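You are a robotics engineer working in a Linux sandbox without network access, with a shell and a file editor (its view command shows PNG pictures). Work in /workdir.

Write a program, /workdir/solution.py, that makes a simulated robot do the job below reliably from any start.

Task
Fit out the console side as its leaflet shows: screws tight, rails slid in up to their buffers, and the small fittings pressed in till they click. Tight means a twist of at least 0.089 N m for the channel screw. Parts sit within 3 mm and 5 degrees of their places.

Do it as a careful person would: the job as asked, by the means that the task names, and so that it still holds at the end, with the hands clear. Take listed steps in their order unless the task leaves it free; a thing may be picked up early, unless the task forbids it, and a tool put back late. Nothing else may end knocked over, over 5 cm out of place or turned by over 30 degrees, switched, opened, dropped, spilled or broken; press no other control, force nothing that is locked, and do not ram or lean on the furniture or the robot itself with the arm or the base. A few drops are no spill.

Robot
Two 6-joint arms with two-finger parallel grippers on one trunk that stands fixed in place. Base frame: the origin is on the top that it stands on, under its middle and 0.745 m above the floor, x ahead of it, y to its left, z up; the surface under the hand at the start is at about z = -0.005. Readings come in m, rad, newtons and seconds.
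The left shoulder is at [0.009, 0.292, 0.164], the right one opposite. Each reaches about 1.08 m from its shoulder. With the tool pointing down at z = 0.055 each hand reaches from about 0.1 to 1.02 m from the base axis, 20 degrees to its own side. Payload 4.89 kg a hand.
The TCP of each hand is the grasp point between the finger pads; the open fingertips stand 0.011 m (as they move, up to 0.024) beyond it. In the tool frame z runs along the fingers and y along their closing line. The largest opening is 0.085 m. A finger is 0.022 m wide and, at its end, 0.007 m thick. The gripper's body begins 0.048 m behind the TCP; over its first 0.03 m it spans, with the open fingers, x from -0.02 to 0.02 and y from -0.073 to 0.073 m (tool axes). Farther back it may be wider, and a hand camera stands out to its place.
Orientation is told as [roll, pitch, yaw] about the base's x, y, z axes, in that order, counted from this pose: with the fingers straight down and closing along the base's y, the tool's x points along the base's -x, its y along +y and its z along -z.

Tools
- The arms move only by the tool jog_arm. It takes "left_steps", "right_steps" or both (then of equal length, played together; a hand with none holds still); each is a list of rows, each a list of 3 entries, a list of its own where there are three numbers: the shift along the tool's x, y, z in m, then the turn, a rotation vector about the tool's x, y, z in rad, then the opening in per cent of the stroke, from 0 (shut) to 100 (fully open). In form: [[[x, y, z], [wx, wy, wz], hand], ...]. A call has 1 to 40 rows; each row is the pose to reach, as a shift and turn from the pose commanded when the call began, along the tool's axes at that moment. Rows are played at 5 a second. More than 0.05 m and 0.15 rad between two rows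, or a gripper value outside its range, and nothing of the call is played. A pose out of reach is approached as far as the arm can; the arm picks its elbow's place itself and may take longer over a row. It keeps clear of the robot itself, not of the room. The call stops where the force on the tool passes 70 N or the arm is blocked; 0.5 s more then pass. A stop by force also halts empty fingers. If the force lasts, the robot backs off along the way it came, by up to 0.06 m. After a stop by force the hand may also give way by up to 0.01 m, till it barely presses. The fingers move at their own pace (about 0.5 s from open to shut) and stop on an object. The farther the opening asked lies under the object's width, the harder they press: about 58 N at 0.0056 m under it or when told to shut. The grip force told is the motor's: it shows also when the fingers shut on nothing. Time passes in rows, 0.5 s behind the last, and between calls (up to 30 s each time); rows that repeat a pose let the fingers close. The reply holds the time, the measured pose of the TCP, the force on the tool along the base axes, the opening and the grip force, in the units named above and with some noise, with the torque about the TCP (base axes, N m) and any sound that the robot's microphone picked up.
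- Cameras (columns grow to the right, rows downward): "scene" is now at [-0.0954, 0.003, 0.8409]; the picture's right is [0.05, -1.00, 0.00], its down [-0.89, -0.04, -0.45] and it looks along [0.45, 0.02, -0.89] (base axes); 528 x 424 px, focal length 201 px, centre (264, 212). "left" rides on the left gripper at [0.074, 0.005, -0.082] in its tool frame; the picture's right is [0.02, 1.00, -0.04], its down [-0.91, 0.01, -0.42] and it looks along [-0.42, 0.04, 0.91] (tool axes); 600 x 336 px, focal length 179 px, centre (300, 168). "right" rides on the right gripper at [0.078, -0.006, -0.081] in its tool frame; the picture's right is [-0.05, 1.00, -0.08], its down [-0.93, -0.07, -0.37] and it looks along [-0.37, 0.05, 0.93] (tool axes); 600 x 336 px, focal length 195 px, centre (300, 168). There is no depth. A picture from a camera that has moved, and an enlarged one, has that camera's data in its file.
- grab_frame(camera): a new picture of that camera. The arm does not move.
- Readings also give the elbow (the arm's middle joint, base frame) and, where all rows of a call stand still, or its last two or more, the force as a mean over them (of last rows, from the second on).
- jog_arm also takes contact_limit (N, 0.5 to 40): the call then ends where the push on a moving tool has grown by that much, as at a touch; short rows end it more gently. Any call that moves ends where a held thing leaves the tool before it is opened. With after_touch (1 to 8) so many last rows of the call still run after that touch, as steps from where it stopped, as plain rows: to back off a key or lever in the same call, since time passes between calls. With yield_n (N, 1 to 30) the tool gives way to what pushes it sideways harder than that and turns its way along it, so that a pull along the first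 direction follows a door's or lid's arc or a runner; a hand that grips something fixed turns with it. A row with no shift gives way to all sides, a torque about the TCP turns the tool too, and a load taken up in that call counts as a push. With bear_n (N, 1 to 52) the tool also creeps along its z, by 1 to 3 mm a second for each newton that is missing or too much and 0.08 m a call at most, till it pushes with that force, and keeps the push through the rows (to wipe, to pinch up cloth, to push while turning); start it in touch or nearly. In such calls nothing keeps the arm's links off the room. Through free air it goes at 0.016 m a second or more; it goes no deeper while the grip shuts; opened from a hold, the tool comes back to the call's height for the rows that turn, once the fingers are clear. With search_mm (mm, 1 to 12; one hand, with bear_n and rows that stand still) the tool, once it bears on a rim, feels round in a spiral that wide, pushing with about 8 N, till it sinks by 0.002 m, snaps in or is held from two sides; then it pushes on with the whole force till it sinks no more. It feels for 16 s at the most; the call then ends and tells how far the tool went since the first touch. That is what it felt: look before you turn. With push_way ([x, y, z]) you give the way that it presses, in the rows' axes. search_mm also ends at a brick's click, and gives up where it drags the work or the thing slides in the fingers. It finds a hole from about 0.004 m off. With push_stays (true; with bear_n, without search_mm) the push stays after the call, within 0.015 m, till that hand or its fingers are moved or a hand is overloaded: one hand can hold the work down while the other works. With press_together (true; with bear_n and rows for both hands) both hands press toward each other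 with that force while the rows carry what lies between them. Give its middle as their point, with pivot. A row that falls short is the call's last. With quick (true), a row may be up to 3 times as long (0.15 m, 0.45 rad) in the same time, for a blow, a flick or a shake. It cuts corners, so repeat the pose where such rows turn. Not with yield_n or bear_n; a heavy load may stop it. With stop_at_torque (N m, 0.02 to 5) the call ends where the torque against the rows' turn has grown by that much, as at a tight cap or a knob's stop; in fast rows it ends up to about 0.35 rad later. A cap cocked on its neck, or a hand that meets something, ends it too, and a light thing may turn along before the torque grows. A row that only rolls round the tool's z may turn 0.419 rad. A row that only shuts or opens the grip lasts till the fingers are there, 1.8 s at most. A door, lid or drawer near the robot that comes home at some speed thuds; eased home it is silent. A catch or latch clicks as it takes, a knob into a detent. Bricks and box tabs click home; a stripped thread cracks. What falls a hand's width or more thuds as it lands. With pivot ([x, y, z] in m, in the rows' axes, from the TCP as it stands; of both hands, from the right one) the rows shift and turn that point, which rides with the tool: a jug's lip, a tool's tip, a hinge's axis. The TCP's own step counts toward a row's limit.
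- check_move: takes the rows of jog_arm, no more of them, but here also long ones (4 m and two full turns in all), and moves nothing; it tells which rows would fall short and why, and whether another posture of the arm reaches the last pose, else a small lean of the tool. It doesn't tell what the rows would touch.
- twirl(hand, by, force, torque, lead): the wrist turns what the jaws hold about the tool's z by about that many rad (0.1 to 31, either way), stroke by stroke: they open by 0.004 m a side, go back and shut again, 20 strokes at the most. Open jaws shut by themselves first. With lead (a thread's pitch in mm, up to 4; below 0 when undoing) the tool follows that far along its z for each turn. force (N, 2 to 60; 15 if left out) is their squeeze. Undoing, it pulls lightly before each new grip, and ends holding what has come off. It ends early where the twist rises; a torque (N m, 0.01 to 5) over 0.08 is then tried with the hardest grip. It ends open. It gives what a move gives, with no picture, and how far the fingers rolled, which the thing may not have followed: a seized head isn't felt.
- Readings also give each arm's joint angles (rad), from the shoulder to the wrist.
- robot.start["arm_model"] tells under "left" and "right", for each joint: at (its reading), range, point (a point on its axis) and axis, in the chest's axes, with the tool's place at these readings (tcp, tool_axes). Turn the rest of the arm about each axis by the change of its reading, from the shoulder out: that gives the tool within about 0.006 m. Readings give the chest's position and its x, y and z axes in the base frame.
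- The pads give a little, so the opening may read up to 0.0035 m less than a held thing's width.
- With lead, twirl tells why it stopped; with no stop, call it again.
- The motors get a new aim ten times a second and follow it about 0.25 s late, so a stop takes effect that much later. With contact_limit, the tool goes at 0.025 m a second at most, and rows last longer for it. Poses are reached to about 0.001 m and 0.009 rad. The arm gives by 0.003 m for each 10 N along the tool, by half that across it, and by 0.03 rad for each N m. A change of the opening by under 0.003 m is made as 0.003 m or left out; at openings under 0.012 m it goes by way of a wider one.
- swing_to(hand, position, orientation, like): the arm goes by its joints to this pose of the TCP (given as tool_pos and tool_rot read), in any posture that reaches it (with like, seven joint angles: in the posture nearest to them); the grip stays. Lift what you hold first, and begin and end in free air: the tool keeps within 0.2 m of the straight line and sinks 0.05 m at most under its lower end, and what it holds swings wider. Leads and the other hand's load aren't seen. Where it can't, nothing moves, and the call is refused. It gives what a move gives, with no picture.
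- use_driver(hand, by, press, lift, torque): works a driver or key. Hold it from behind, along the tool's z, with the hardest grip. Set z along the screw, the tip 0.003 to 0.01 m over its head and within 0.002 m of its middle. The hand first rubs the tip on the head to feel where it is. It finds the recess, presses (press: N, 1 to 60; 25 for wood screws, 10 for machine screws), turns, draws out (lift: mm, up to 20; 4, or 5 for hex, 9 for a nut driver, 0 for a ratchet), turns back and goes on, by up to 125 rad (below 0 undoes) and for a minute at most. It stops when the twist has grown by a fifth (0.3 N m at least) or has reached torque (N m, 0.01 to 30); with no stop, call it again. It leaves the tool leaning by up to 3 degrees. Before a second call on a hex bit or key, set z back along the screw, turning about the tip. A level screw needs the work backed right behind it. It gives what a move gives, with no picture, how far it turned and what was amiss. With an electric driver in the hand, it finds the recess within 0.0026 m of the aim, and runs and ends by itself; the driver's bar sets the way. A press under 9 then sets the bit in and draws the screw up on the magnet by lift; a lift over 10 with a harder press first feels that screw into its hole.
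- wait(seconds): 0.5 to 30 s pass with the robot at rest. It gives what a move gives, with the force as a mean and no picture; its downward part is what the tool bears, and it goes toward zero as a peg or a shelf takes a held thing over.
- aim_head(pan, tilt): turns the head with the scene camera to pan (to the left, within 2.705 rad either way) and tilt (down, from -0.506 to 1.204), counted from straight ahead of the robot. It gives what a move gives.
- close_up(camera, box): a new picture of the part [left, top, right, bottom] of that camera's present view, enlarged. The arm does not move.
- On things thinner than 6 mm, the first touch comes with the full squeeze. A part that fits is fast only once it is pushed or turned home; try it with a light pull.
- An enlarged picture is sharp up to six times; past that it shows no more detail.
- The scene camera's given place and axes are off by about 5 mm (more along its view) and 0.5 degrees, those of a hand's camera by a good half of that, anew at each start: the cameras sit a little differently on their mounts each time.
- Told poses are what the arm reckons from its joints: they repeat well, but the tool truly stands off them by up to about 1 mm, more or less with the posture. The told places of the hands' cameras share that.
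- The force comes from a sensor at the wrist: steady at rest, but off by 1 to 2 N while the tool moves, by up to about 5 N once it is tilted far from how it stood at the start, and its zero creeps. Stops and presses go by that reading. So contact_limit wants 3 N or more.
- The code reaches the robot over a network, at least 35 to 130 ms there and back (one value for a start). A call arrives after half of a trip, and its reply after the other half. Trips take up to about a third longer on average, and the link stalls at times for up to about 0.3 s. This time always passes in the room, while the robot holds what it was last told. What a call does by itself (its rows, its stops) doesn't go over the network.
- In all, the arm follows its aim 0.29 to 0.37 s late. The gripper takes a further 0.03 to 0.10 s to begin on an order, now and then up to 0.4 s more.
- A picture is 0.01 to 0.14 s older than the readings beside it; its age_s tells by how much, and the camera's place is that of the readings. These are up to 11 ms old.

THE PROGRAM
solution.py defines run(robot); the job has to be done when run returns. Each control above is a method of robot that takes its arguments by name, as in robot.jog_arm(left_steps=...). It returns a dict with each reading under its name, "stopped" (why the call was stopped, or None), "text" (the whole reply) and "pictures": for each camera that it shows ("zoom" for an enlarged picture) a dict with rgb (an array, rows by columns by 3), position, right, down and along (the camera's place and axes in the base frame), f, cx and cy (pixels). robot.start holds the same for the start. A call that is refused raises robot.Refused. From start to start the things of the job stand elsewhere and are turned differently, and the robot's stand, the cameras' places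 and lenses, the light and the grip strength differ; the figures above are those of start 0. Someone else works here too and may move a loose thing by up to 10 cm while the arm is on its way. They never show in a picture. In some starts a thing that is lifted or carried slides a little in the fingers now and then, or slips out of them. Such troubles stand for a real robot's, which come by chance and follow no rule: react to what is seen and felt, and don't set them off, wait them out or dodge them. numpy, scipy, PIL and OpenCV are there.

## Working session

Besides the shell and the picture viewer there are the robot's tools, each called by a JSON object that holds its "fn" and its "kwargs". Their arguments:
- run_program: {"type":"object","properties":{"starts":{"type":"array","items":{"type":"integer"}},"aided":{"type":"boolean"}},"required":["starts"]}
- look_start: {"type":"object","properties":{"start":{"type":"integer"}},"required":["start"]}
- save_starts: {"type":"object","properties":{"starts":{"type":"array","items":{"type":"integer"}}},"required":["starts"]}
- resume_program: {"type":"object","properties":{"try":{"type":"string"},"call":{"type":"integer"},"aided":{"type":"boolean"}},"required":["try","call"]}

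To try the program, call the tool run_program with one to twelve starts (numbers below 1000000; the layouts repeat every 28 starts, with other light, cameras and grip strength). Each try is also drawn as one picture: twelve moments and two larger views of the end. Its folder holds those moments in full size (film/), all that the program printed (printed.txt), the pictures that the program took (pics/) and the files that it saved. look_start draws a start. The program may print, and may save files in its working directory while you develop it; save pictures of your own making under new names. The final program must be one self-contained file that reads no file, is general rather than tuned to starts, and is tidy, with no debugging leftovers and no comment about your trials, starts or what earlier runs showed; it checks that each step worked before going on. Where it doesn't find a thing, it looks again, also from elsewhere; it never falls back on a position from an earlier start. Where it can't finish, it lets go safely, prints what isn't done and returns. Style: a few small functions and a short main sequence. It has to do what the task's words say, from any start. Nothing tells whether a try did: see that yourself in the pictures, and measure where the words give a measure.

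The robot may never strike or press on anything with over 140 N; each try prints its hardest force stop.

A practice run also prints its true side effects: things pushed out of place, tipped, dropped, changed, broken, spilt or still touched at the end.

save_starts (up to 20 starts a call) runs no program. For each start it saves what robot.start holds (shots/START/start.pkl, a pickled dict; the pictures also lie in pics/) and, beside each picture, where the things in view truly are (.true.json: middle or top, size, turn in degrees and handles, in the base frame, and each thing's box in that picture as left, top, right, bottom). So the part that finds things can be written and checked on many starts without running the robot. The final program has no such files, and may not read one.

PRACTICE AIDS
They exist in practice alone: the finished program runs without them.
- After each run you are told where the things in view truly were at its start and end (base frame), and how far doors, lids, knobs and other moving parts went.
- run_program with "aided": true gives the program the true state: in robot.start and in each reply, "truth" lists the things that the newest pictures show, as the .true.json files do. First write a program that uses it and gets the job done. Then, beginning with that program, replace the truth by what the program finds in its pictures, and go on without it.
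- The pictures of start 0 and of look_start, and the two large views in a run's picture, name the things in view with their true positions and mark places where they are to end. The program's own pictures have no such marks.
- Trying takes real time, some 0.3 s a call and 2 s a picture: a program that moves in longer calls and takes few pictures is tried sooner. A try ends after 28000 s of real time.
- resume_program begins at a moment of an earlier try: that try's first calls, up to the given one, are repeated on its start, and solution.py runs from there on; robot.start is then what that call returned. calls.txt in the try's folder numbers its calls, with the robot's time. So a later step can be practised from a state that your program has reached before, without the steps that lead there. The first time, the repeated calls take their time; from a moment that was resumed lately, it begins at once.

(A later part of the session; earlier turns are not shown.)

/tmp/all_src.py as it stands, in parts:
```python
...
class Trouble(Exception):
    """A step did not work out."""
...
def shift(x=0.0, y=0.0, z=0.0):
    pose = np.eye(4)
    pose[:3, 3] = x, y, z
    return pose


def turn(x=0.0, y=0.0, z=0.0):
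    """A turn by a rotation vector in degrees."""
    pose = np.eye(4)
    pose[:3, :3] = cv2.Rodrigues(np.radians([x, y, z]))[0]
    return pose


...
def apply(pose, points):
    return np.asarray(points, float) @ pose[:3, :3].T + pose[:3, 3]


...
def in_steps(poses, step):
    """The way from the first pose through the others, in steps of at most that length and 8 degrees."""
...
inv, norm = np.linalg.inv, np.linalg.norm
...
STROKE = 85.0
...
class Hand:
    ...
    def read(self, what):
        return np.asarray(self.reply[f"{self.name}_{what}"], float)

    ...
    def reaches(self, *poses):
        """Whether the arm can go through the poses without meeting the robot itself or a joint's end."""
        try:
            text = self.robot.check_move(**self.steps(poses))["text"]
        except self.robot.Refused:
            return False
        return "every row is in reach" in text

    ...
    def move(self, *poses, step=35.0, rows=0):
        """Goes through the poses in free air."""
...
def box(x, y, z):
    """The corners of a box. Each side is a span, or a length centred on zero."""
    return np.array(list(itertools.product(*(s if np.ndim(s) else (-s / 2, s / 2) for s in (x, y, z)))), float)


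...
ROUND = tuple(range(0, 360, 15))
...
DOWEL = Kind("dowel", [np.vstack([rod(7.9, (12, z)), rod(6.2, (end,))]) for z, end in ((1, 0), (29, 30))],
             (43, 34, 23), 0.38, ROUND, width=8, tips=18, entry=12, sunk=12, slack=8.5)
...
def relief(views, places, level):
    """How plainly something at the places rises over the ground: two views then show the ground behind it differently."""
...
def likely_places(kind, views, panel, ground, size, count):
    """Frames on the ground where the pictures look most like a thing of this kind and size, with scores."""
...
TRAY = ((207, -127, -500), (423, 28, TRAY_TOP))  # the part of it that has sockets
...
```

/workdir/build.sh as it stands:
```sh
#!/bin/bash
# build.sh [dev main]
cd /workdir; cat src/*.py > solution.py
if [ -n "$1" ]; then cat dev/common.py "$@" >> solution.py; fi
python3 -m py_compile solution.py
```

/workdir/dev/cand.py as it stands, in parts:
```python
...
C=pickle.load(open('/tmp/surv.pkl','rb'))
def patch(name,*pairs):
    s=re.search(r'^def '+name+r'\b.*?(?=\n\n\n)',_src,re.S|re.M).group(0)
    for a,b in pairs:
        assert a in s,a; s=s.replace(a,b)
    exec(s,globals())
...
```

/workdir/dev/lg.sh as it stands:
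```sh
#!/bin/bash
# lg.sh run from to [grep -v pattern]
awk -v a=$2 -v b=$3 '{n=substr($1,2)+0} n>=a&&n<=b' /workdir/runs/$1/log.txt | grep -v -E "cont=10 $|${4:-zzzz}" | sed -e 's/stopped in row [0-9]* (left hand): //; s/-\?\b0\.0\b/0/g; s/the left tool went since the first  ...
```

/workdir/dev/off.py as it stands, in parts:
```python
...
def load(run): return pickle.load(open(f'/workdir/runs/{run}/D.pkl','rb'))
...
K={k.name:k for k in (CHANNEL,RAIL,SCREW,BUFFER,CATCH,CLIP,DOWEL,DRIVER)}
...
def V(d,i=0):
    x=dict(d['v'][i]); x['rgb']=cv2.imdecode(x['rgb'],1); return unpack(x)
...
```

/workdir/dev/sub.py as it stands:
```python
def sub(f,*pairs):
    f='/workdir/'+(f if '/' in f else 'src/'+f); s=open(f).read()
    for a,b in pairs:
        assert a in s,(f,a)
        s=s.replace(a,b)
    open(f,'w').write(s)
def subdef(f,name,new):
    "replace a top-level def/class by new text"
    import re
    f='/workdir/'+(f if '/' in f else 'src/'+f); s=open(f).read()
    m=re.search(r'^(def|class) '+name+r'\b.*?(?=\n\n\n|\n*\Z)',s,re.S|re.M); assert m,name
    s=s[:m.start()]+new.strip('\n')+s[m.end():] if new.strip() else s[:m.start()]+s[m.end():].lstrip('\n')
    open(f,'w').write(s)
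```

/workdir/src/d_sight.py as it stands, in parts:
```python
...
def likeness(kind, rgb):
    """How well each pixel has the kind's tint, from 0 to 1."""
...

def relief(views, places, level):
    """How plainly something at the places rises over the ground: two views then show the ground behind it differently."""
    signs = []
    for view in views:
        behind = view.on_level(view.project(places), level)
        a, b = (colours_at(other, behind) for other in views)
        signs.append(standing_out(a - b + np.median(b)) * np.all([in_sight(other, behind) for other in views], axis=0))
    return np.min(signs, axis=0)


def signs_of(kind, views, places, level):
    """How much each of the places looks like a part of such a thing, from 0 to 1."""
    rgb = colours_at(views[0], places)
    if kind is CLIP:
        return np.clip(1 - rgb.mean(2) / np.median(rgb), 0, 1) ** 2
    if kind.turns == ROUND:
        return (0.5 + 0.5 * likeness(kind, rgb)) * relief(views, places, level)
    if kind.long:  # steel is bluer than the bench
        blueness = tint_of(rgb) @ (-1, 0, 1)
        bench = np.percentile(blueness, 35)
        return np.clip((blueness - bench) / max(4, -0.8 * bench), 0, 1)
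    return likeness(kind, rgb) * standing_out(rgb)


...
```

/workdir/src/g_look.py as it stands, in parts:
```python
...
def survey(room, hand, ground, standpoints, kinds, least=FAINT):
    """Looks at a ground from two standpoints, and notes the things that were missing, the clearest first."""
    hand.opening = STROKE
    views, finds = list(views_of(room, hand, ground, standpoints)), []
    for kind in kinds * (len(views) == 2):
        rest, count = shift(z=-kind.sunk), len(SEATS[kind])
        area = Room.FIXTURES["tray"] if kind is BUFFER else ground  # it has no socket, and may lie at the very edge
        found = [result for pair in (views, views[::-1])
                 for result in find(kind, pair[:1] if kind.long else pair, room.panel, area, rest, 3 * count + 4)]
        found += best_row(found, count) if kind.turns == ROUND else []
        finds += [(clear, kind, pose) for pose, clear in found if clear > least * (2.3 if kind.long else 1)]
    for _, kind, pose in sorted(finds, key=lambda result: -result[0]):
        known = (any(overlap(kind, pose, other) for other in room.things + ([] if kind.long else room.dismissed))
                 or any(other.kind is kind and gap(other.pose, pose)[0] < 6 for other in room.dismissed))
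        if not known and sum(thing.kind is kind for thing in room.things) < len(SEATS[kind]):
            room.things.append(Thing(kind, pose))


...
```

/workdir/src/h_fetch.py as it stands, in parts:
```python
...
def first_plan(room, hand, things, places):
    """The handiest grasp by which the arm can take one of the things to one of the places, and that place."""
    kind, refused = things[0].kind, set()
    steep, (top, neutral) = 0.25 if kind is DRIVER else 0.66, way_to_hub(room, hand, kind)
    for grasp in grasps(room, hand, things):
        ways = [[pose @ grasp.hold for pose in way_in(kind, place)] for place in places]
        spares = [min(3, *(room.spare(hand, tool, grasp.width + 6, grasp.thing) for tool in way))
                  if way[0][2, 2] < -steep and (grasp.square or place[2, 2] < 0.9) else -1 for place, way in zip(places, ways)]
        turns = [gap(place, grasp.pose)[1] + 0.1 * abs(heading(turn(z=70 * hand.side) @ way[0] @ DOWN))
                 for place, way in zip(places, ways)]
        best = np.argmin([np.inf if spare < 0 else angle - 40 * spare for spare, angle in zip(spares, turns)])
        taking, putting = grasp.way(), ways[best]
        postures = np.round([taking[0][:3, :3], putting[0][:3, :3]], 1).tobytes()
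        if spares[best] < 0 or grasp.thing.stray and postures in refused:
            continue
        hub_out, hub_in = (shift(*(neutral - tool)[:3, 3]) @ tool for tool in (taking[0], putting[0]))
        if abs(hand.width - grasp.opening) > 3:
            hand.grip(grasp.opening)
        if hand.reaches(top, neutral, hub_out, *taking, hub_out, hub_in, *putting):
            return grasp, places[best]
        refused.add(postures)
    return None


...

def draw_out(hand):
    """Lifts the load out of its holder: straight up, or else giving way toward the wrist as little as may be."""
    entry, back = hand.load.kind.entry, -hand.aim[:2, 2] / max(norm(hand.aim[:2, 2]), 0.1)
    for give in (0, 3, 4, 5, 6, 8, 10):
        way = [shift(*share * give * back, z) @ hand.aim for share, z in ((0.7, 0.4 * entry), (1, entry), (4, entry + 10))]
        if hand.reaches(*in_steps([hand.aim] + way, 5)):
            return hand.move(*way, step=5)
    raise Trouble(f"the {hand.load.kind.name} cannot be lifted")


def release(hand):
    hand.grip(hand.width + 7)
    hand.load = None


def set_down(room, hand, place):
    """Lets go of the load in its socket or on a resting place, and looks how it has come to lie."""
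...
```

View /tmp/m.png

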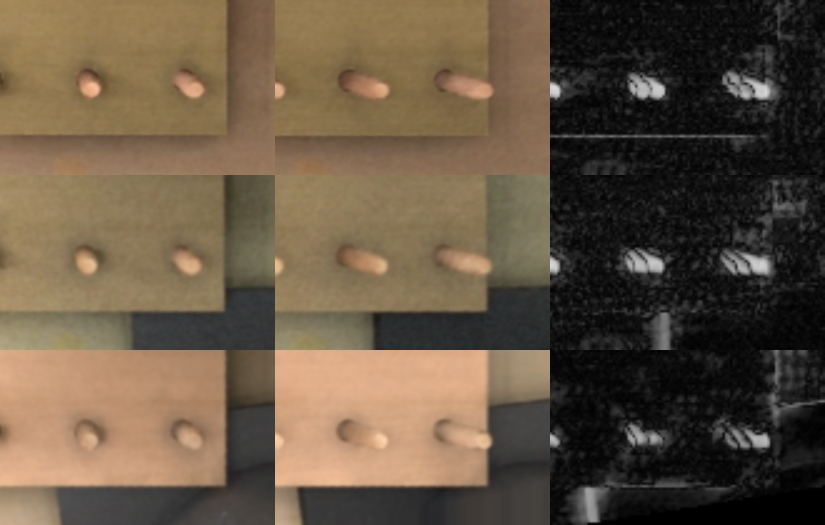

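```bash
cd /workdir && cat > /tmp/a.py <<'E'
exec(open('/workdir/dev/cand.py').read())
from multiprocessing import Pool
cv2.setNumThreads(1)
def one(a):
    expr,name=a; kind=K[name]
    patch('signs_of',("relief(views, places, level)",expr)); E=[];Q=[];FF=[]
    for run in list(C)[::2]+['057_start64','057_start69','056_start65']:
        if name not in C[run] or '89' in run: continue
        F,T=C[run][name]; d=F[0]; PN=d['PN']; views=[V(d,i) for i in range(2)]
        c=apply(d['rest'],kind.corners); low,high=np.maximum(c.min(0),(-1e3,-1e3,0)),c.max(0)
        L=likely_places(kind,views,PN,TRAY,high-low,22); xy=np.array([apply(inv(PN),P[:3,3])[:2] for P,q in L]); q=np.array([q for P,q in L]); m=norm(xy[:,None]-T,axis=2)
        E+=m.min(0).tolist(); Q+=q[m.argmin(0)].tolist(); FF.append((q*(m.min(1)>10)).max())
    return name,expr,np.percentile(E,[50,90,97,100]),np.percentile(Q,[0,5,50]),np.percentile(FF,[50,100])
R=lambda s:f"relief(views, places + (0,0,{s}*(places[0,0,2]-level)), level)"
ex=[R(0),R(.5),R(.8),f"({R(0)}+{R(.9)})/2",f"np.sqrt({R(0)}*{R(.9)})"]
with Pool(2) as p:
    for k,r in enumerate(p.map(one,[(e,n) for n in('dowel','screw') for e in ex])): print(r[0],k%5,*r[2:])
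E
python3 /tmp/a.py
```

```text
dowel 0 [ 1.37  4.03  7.36 40.13] [0.15 0.18 0.33] [0.16 0.32]
dowel 1 [1.29 2.44 3.36 6.23] [0.1  0.19 0.33] [0.15 0.25]
dowel 2 [1.38 2.88 3.47 8.44] [0.1  0.19 0.31] [0.14 0.22]
dowel 3 [1.2  2.14 2.93 5.85] [0.11 0.18 0.3 ] [0.12 0.2 ]
dowel 4 [1.14 2.39 3.11 8.11] [0.11 0.18 0.29] [0.11 0.19]
screw 0 [1.48 2.38 2.78 3.19] [0.24 0.26 0.35] [0.43 0.48]
screw 1 [0.92 1.84 2.28 2.78] [0.25 0.3  0.37] [0.43 0.51]
screw 2 [0.92 1.75 1.99 2.33] [0.27 0.31 0.39] [0.41 0.52]
screw 3 [0.92 1.84 2.23 2.78] [0.25 0.29 0.36] [0.4  0.48]
screw 4 [0.92 1.84 2.23 2.78] [0.25 0.28 0.36] [0.41 0.54]
```

```bash
cd /workdir && cat > /tmp/e.py <<'E'
exec(open('dev/sub.py').read())
sub('d_sight.py',
('''        return (0.5 + 0.5 * likeness(kind, rgb)) * relief(views, places, level)
''','''        tops = places + 0.9 * (places - level) * (0, 0, 1)
        return (1 + likeness(kind, rgb)) * (relief(views, places, level) + relief(views, tops, level)) / 4
'''))
sub('h_fetch.py',
('''        if hand.reaches(top, neutral, hub_out, *taking, hub_out, hub_in, *putting):
''','''        leeway = [shift(*offset) @ taking[1] for offset in box(2.4, 2.4, (0,)) if grasp.opening < STROKE]
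        if hand.reaches(top, neutral, hub_out, taking[0], *leeway, *taking[1:], hub_out, hub_in, *putting):
'''))
E
python3 /tmp/e.py; ./build.sh dev/log.py; python3 dev/surv.py dowel,screw,catch,buffer
```

```text
dowel 38 median true 1.23 false 0.39 max false 0.52 err 2.5 192s
   057_89 0.00/0.41@281,18; 046_12 1.02/0.52@277,19; 053_11 0.96/0.45@348,21; 057_68 1.00/0.43@275,14; 054_15 1.05/0.38@347,15; 057_75 1.08/0.40@348,20; 057_62 1.22/0.50@276,15;
screw 40 median true 2.07 false 0.90 max false 1.02 err 1.9 112s
   056_65 1.98/0.99@224,-34; 056_56 1.96/0.96@225,-33; 057_69 2.02/1.01@212,-36; 053_3 1.95/0.92@222,-50; 046_12 1.88/0.85@213,-15; 053_32 1.98/0.92@223,-49; 046_41 2.05/0.99@212,-35;
catch 40 median true 0.74 false 0.08 max false 0.24 err 1.5 36s
   057_67 0.73/0.24@400,-26; 056_70 0.71/0.18@400,-26; 053_32 0.66/0.13@398,-27; 057_59 0.63/0.09@399,-26; 053_11 0.62/0.06@400,-27; 057_68 0.70/0.13@325,-18; 057_75 0.63/0.07@400,-26;
buffer 40 median true 0.85 false 0.07 max false 0.13 err 1.9 37s
   055_43 0.74/0.08@344,-82; 057_62 0.74/0.07@347,-81; 057_68 0.75/0.08@244,-82; 057_71 0.74/0.06@250,-78; 053_32 0.76/0.07@401,-72; 056_72 0.77/0.07@283,-81; 046_12 0.78/0.07@244,-82;
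```

```bash
cd /workdir && cat > /tmp/e.py <<'E'
exec(open('dev/sub.py').read())
sub('g_look.py',
("sorted(finds, key=lambda result: -result[0])","sorted(finds, key=lambda result: (result[1].turns == ROUND, -result[0]))"))
E
python3 /tmp/e.py; ./build.sh dev/log.py
```

```text
(no output)
```

{"fn": "run_program", "kwargs": {"starts": [88,89], "aided": true}}

```text
start 88: the simulator could not run this start; take another

start 89: the simulator could not run this start; take another
```

```bash
cd /workdir && ls -d runs/058* 2>/dev/null; ls runs/058* 2>/dev/null | head; df -h /workdir /tmp | cat; free -g; du -sh runs; ps aux --sort=-%cpu | head -5 | cut -c1-150; python3 -c "import solution; print('imports')"
```

```text
Filesystem      Size  Used Avail Use% Mounted on
/dev/vda        252G  9.6G   72G  12% /
/dev/vda        252G  9.6G   72G  12% /
               total        used        free      shared  buff/cache   available
Mem:               3           0           3           0           0           3
Swap:              0           0           0
7.7G	runs
USER       PID %CPU %MEM    VSZ   RSS TTY      STAT START   TIME COMMAND
root      3971  0.3  0.0      0     0 ?        I    05:06   4:17 [kdamond.0]
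root         1  0.3  0.3  66916 15100 ?        S<Ll 02:29   4:34 /process_api --firecracker-init --addr 0.0.0.0:2024 --max-ws-buffer-size 32768 --bloc
root        15  0.0  0.0      0     0 ?        I    02:29   0:08 [rcu_preempt]
imports
```

{"fn": "run_program", "kwargs": {"starts": [116,117], "aided": true}}

```text
start 116: the program ran to its end; ended at 1351 s after 849 calls; force stops 0; side effects: none; picture: runs/059_start116/film.png
truly, at the start (base frame, m): runner channel middle [0.186, 0.399, 0.004], turned -81.0 degrees; runner rail middle [0.324, 0.408, 0.013], turned -81.0 degrees; runner channel middle [0.256, 0.406, 0.004], turned -85.0 degrees; runner rail middle [0.398, 0.459, 0.012], turned -62.0 degrees; runner buffer middle [0.265, -0.145, 0.018], turned -86.0 degrees; release catch middle [0.327, -0.193, 0.012], turned -87.0 degrees; panel clip middle [0.287, -0.255, 0.012], turned 3.0 degrees; runner buffer middle [0.284, -0.185, 0.018], turned -95.0 degrees; release catch middle [0.332, -0.283, 0.012], turned -87.0 degrees; panel clip middle [0.29, -0.32, 0.012], turned 3.0 degrees; channel screw middle [0.234, -0.168, 0.009], turned -87.0 degrees; channel screw middle [0.237, -0.218, 0.009], turned -87.0 degrees; channel screw middle [0.239, -0.268, 0.009], turned -87.0 degrees; channel screw middle [0.242, -0.318, 0.009], turned -87.0 degrees; fluted dowel middle [0.189, -0.146, 0.01], turned -87.0 degrees; fluted dowel middle [0.192, -0.186, 0.01], turned -87.0 degrees
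truly, at the end (base frame, m): runner channel middle [0.336, 0.099, 0.037], turned -87.0 degrees; runner rail middle [0.245, 0.103, 0.049], turned -87.0 degrees; runner channel middle [0.246, 0.094, 0.037], turned -87.0 degrees; runner rail middle [0.336, 0.109, 0.049], turned -87.0 degrees; runner buffer middle [0.252, -0.019, 0.046], turned -87.0 degrees; release catch middle [0.242, 0.153, 0.053], turned -87.0 degrees; panel clip middle [0.254, -0.058, 0.039], turned 93.0 degrees; runner buffer middle [0.342, -0.014, 0.046], turned -87.0 degrees; release catch middle [0.333, 0.159, 0.053], turned -86.0 degrees; panel clip middle [0.344, -0.053, 0.039], turned 94.0 degrees; channel screw middle [0.242, 0.164, 0.032], turned -139.0 degrees; fluted dowel middle [0.392, 0.192, 0.036], turned -84.0 degrees; fluted dowel middle [0.399, 0.082, 0.036], turned -85.0 degrees; fluted dowel middle [0.405, -0.028, 0.035], turned -84.0 degrees; console side leaflet middle [0.584, 0.176, 0.124], turned -92.0 degrees; console side middle [0.292, 0.076, 0.024], turned -87.0 degrees
truly, parts that move: way bar (green end pushed in: it drives in; red: o slides from -5 (shut) to 5 (open) mm: 5 at the start, 5 to 5 on the way, 5 at the end; electric cross screwdriver shaft turns from 0 (shut) to 360 (open) degrees: -1841.7 at the start, -1841.7 to -1841.7 on the way, -1841.7 at the end
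The console side is fitted out.
calls 849 cpu 98 real 1905

start 117: the program ran to its end; ended at 1638 s after 996 calls; force stops 0; side effects: none; picture: runs/059_start117/film.png
truly, at the start (base frame, m): runner channel middle [0.234, 0.343, 0.009], turned -95.0 degrees; runner rail middle [0.427, 0.362, 0.018], turned -87.0 degrees; runner channel middle [0.344, 0.316, 0.009], turned -95.0 degrees; runner rail middle [0.492, 0.3, 0.018], turned -96.0 degrees; runner buffer middle [0.266, -0.221, 0.023], turned -87.0 degrees; release catch middle [0.304, -0.266, 0.017], turned -98.0 degrees; panel clip middle [0.252, -0.32, 0.017], turned -8.0 degrees; runner buffer middle [0.257, -0.273, 0.023], turned -88.0 degrees; release catch middle [0.291, -0.356, 0.017], turned -98.0 degrees; panel clip middle [0.243, -0.384, 0.017], turned -8.0 degrees; cross screwdriver middle [0.448, -0.322, 0.097], turned -109.0 degrees; console side leaflet middle [0.608, 0.065, 0.129], turned -94.0 degrees; electric cross screwdriver middle [0.42, -0.401, 0.155], turned -109.0 degrees; console side middle [0.323, 0.004, 0.029], turned -98.0 degrees; way bar (green end pushed in: it drives in; red: o middle [0.415, -0.4, 0.105], slid to 0.005 (shut -0.005, open 0.005); tool block middle [0.435, -0.361, 0.031], turned -109.0 degrees
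truly, at the end (base frame, m): runner channel middle [0.37, 0.018, 0.042], turned -98.0 degrees; runner rail middle [0.281, 0.04, 0.054], turned -98.0 degrees; runner channel middle [0.281, 0.031, 0.042], turned -98.0 degrees; runner rail middle [0.371, 0.028, 0.054], turned -98.0 degrees; runner buffer middle [0.265, -0.081, 0.051], turned -98.0 degrees; release catch middle [0.289, 0.09, 0.058], turned -98.0 degrees; panel clip middle [0.259, -0.119, 0.043], turned 82.0 degrees; runner buffer middle [0.354, -0.094, 0.051], turned -98.0 degrees; release catch middle [0.378, 0.077, 0.058], turned -98.0 degrees; panel clip middle [0.348, -0.132, 0.043], turned 82.0 degrees; channel screw middle [0.291, 0.1, 0.037], turned -161.0 degrees; fluted dowel middle [0.444, 0.098, 0.041], turned -84.0 degrees; fluted dowel middle [0.428, -0.011, 0.04], turned -83.0 degrees; fluted dowel middle [0.413, -0.12, 0.04], turned -86.0 degrees; console side leaflet middle [0.608, 0.065, 0.129], turned -94.0 degrees; console side middle [0.322, 0.004, 0.029], turned -98.0 degrees
truly, parts that move: way bar (green end pushed in: it drives in; red: o slides from -5 (shut) to 5 (open) mm: 5 at the start, 5 to 5 on the way, 5 at the end; electric cross screwdriver shaft turns from 0 (shut) to 360 (open) degrees: 0.1 at the start, -7528.5 to 0.1 on the way, -7528.5 at the end
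#417 STOP stopped in row 5 (left hand): the held thing left the tool; the commanded pose is now the measured one
#417 TROUBLE the left arm was stopped in row 5 (left hand): the held thing left the tool; the commanded pose is n
#872 TROUBLE the dowel does not click in
The console side is fitted out.
calls 996 cpu 218 real 2337
```

```bash
cd /workdir; python3 dev/endst.py 059_start116 059_start117; W=190 dev/lg.sh 059_start117 835 925 'height' | cut -c1-190; grep driver runs/059_start116/log.txt | grep -v show_bit | cut -c1-220
```

```text
116 cha 0.7 t0|scr z0.0 t0|buf 0.8 t0|rai x0.6,-0.7 t0|cat 1.1 t0|cli 1.3 t0|dow z0.0,0.0,-1.0,0.0,0.0 t1
117 cha 0.8 t0|scr z-9.0 t0|buf 0.7 t0|rai x0.1,-0.6 t0|cat 0.8 t0|cli 0.5 t0|dow z0.0,-1.0,-1.0,-1.0,0.0,1.0 t89
#837 spot dowel 0.83 [0.2 0 0 0 0 0] true[-0.4 0 -0.2]t0
#839 spot dowel 0.86 [-0.1 -0.2 0 0 0 0] true[-0.3 0.2 -0.2]t0
#851 check_load dowel 0.37 [0 0.1 8.7 0 0 0] true[-2.7 0.7 -9.2]t10
#853 jog l [110.0 -107.4 0.1] F [1 -0 0] w7.6 cont=5 touch
#854 jog l [107.6 -107.6 -2.9] F [2 1 6] w7.6 bear=10 sear=3 went: [0.0005, 0.0018, -0.0029]
#859 check_load dowel 0.35 [0 -0.1 8.7 0 0 0] true[-2.0 -0.2 -5.3]t6
#861 jog l [109.9 -106.7 -2.7] F [0 0 0] w7.6 cont=5 touch
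#862 jog l [103.2 -105.8 -5.2] F [-3 1 10] w7.6 bear=10 sear=5 went: [0.0032, 0.005, -0.003]
#863 jog l [108.5 -105.8 -6.0] F [1 1 5] w8.0 bear=4 
#864 jog l [108.4 -105.7 -6.0] F [2 2 10] w8.0 bear=10 
#865 jog l [108.1 -103.9 -6.8] F [4 4 19] w7.6 bear=20 
#871 jog l [110.2 -106.5 39.4] F [-0 0 -0] w0.0 cont=6 
#872 !! TROUBLE the dowel does not click in
#883 CHANGES 2.3[109 -88 5] 0.9[-386 224 -37] 0.9[-106 105 12]
#892 LOCATE dowel 1.07 [108 -80 4 92 -88] true[-0.3 -0.6 -0.1]t89
#913 PLAN dowel at [109 -110 4 88 92] tool [108 -88 25 0 90] c174 w9 goal [-44 -84 4 90 -135] tool [-61 -100 24 2 -137]
#916 spot dowel 1.83 [0 0.1 -0.8 0.4 0 0] true[-0.7 -0.7 0.9]t89
#918 spot dowel 1.74 [0 0.2 0.1 0.2 0 0] true[-0.7 -0.8 0.8]t89
#33  find driver 1.14[407 127] 1.14[407 127]
#33 bench leaflet[490 178 -92] tool stand[442 -323 -72] driver[442 -323 -72]
#278 PART driver
#284 PLAN driver at [407 126 -36 0 105] tool [407 126 159 0 105] c1 w42 goal [-0 -1 20 0 90] tool [-0 -1 215 0 90]
#287   spot driver 0.99 [-1.4 0.3 0.0 0.0 0.0 0.4] true[0.5 0.3 -0.4 -90.4]t0
#289   spot driver 0.90 [-0.4 -0.2 0.0 0.0 0.0 -0.3] true[0.9 0.5 -0.4 -90.1]t0
#300    driver heard: click | turned: 0.0 | stopped: the twist has grown [0.0, 0.07, 0.04]
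#309    driver heard: click | turned: 0.0 | stopped: the twist has grown [-0.01, -0.01, 0.03]
#318    driver heard: click | turned: 0.0 | stopped: the twist has grown [-0.01, 0.03, 0.06]
#327    driver heard: click | turned: 0.0 | stopped: the twist has grown [0.03, 0.04, 0.06]
#337   return_driver tool stand 1.36 [-0.7 0.8 0.0 0.0 0.0 0.1] true[-42.6 -0.4 -0.4 -0.1]t0
```

View /workdir/runs/059_start117/film.png

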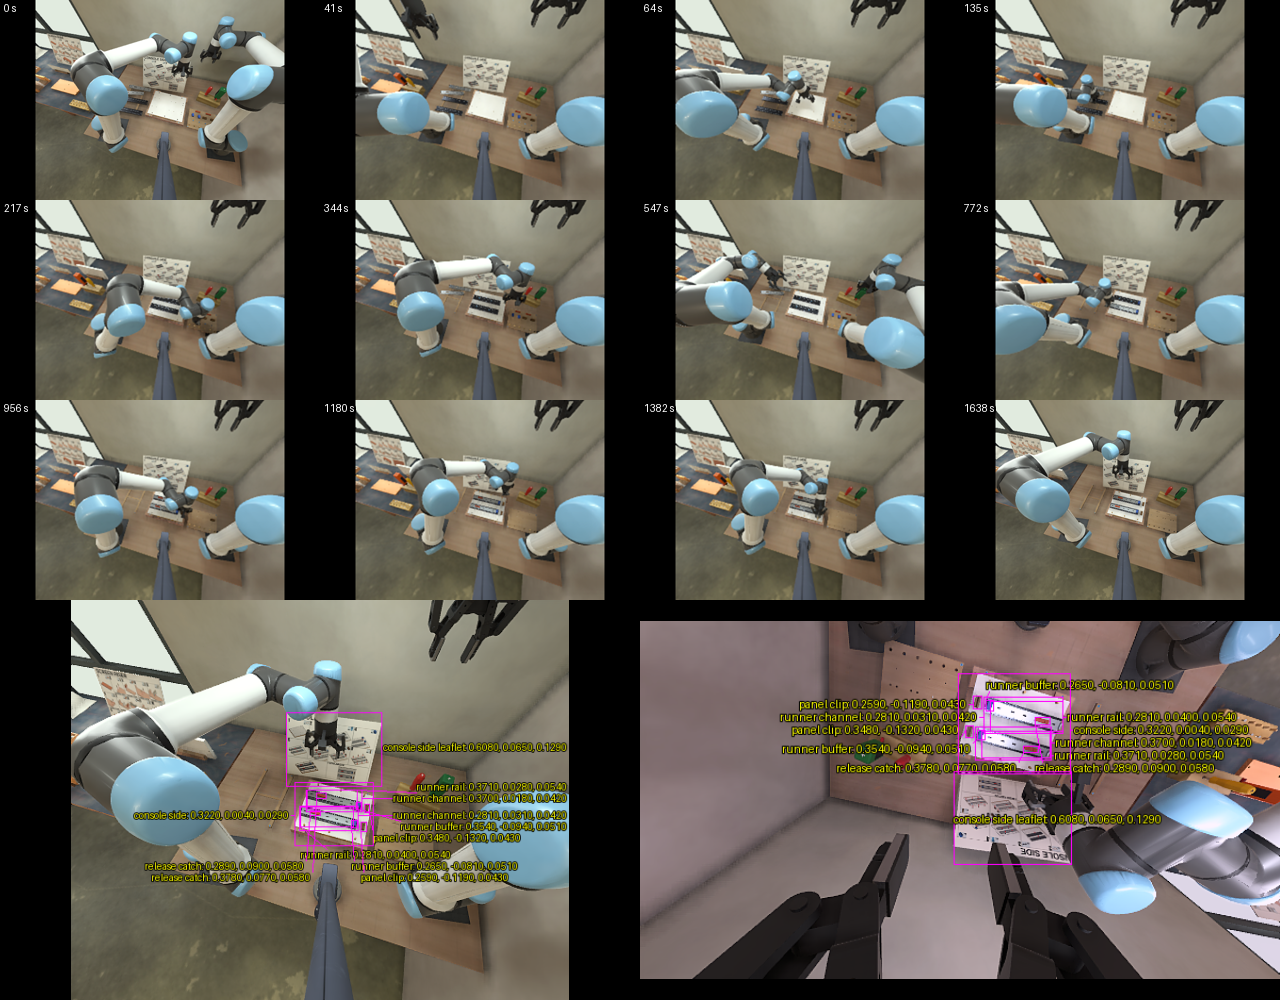

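```bash
cd /workdir && for f in $(grep -lE "PLAN dowel.* c(5|10)[0-9][0-9] " runs/04[0-9]_*/log.txt runs/05*/log.txt); do r=$(dirname $f); echo $r; grep -E -A9 -m1 "PLAN dowel.* c(5|10)[0-9][0-9] " $f | grep -E "PLAN|check_load|sear" | cut -c1-150 | head -3; done; sed -n 838,850p runs/059_start117/calls.txt | cut -c1-250
```

```text
runs/055_start33
#828 PLAN dowel at [415 -113 -38 0 120] tool [406 -96 2 38 120] c1046 w8 goal [110 -107 -12 0 120] tool [100 -90 28 38 120]
#843   check_load dowel 1.12 [0.0 0.2 4.8 0.0 0.0 -0.0] true[-1.1 0.6 -4.3]t6
#846    jog l [110.4 -106.0 -8.6] F [2 0 2] w7.7 bear=10 sear=3 the left tool went since the first touch: [0.0024, 0.0001, -0.009] | stopped in row 2 
runs/056_start61
#820 PLAN dowel at [416 -114 -38 0 120] tool [406 -97 2 38 120] c1046 w8 goal [110 -107 -12 0 120] tool [100 -90 28 38 120]
#836   check_load dowel 0.42 [0.0 0.4 0.5 -0.0 0.0 -0.0] true[-1.4 0.2 -0.6]t7
#839    jog l [108.3 -109.2 -3.0] F [-2 -6 7] w7.6 bear=10 sear=3 the left tool went since the first touch: [-0.0016, 0.0014, -0.0031]
runs/056_start65
#959 PLAN dowel at [418 -117 -38 0 105] tool [413 -97 2 38 105] c545 w8 goal [0 -107 -12 0 105] tool [-5 -88 28 38 105]
#974   check_load dowel 0.83 [0.0 0.0 -0.3 -0.0 0.0 -0.0] true[-0.7 -0.0 0.8]t0
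#977    jog l [1.5 -107.1 -9.3] F [-0 -2 -0] w7.9 bear=10 sear=3 the left tool went since the first touch: [0.001, -0.0018, -0.0064] | stopped in row 
runs/057_start89
#1090 PLAN dowel at [435 -95 -38 0 105] tool [431 -79 3 30 105] c537 w8 goal [0 -107 -12 0 105] tool [-4 -91 29 30 105]
#1119 PLAN dowel at [437 -99 -38 0 105] tool [432 -83 3 30 105] c1037 w8 goal [0 -107 -12 0 105] tool [-4 -91 29 30 105]
runs/059_start117
#834 PLAN dowel at [414 -113 -38 0 113] tool [406 -95 2 38 113] c1046 w8 goal [110 -107 -12 0 105] tool [105 -88 28 38 105]
#851   check_load dowel 0.37 [0.0 0.1 8.7 0.0 -0.0 -0.0] true[-2.7 0.7 -9.2]t10
#854    jog l [107.6 -107.6 -2.9] F [2 1 6] w7.6 bear=10 sear=3 the left tool went since the first touch: [0.0005, 0.0018, -0.0029]
838 1315.6 s jog_arm
839 1315.7 s close_up
840 1317.6 s jog_arm
841 1319.3 s jog_arm
842 1320.6 s jog_arm
843 1320.7 s check_move
844 1320.8 s check_move
845 1320.8 s check_move
846 1320.8 s check_move
847 1320.9 s check_move
848 1323.4 s jog_arm
849 1323.5 s check_move
850 1328.1 s jog_arm
```

```bash
cd /workdir && cat > /tmp/e.py <<'E'
exec(open('dev/sub.py').read())
subdef('h_fetch.py','draw_out','''
def draw_out(hand):
    """Lifts the load out of its holder: straight up, or else giving way toward the wrist as little as may be."""
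    kind, back = hand.load.kind, -hand.aim[:2, 2] / max(norm(hand.aim[:2, 2]), 0.1)
    for give in (0, 3, 4, 5, 6, 8, 10):
        way = [shift(*share * give * back, z) @ hand.aim
               for share, z in ((0.7, 0.4 * kind.entry), (1, kind.entry), (4, kind.entry + 10))]
        if hand.reaches(*in_steps([hand.aim] + way, 5)):
            break
    else:
        raise Trouble(f"the {kind.name} cannot be lifted")
    hand.move(*way, step=5)
    if kind is DOWEL and hand.load.home[2, 2] > 0.99:  # the socket keeps its foot back, which tilts it
        top = shift(*apply(hand.load_pose, 2 * kind.middle))
        hand.load.pose = inv(hand.pose) @ top @ turn(*1.7 * give * back[::-1] * (-1, 1)) @ inv(top) @ hand.load_pose
''')
E
python3 /tmp/e.py; ./build.sh dev/log.py
```

```text
(no output)
```

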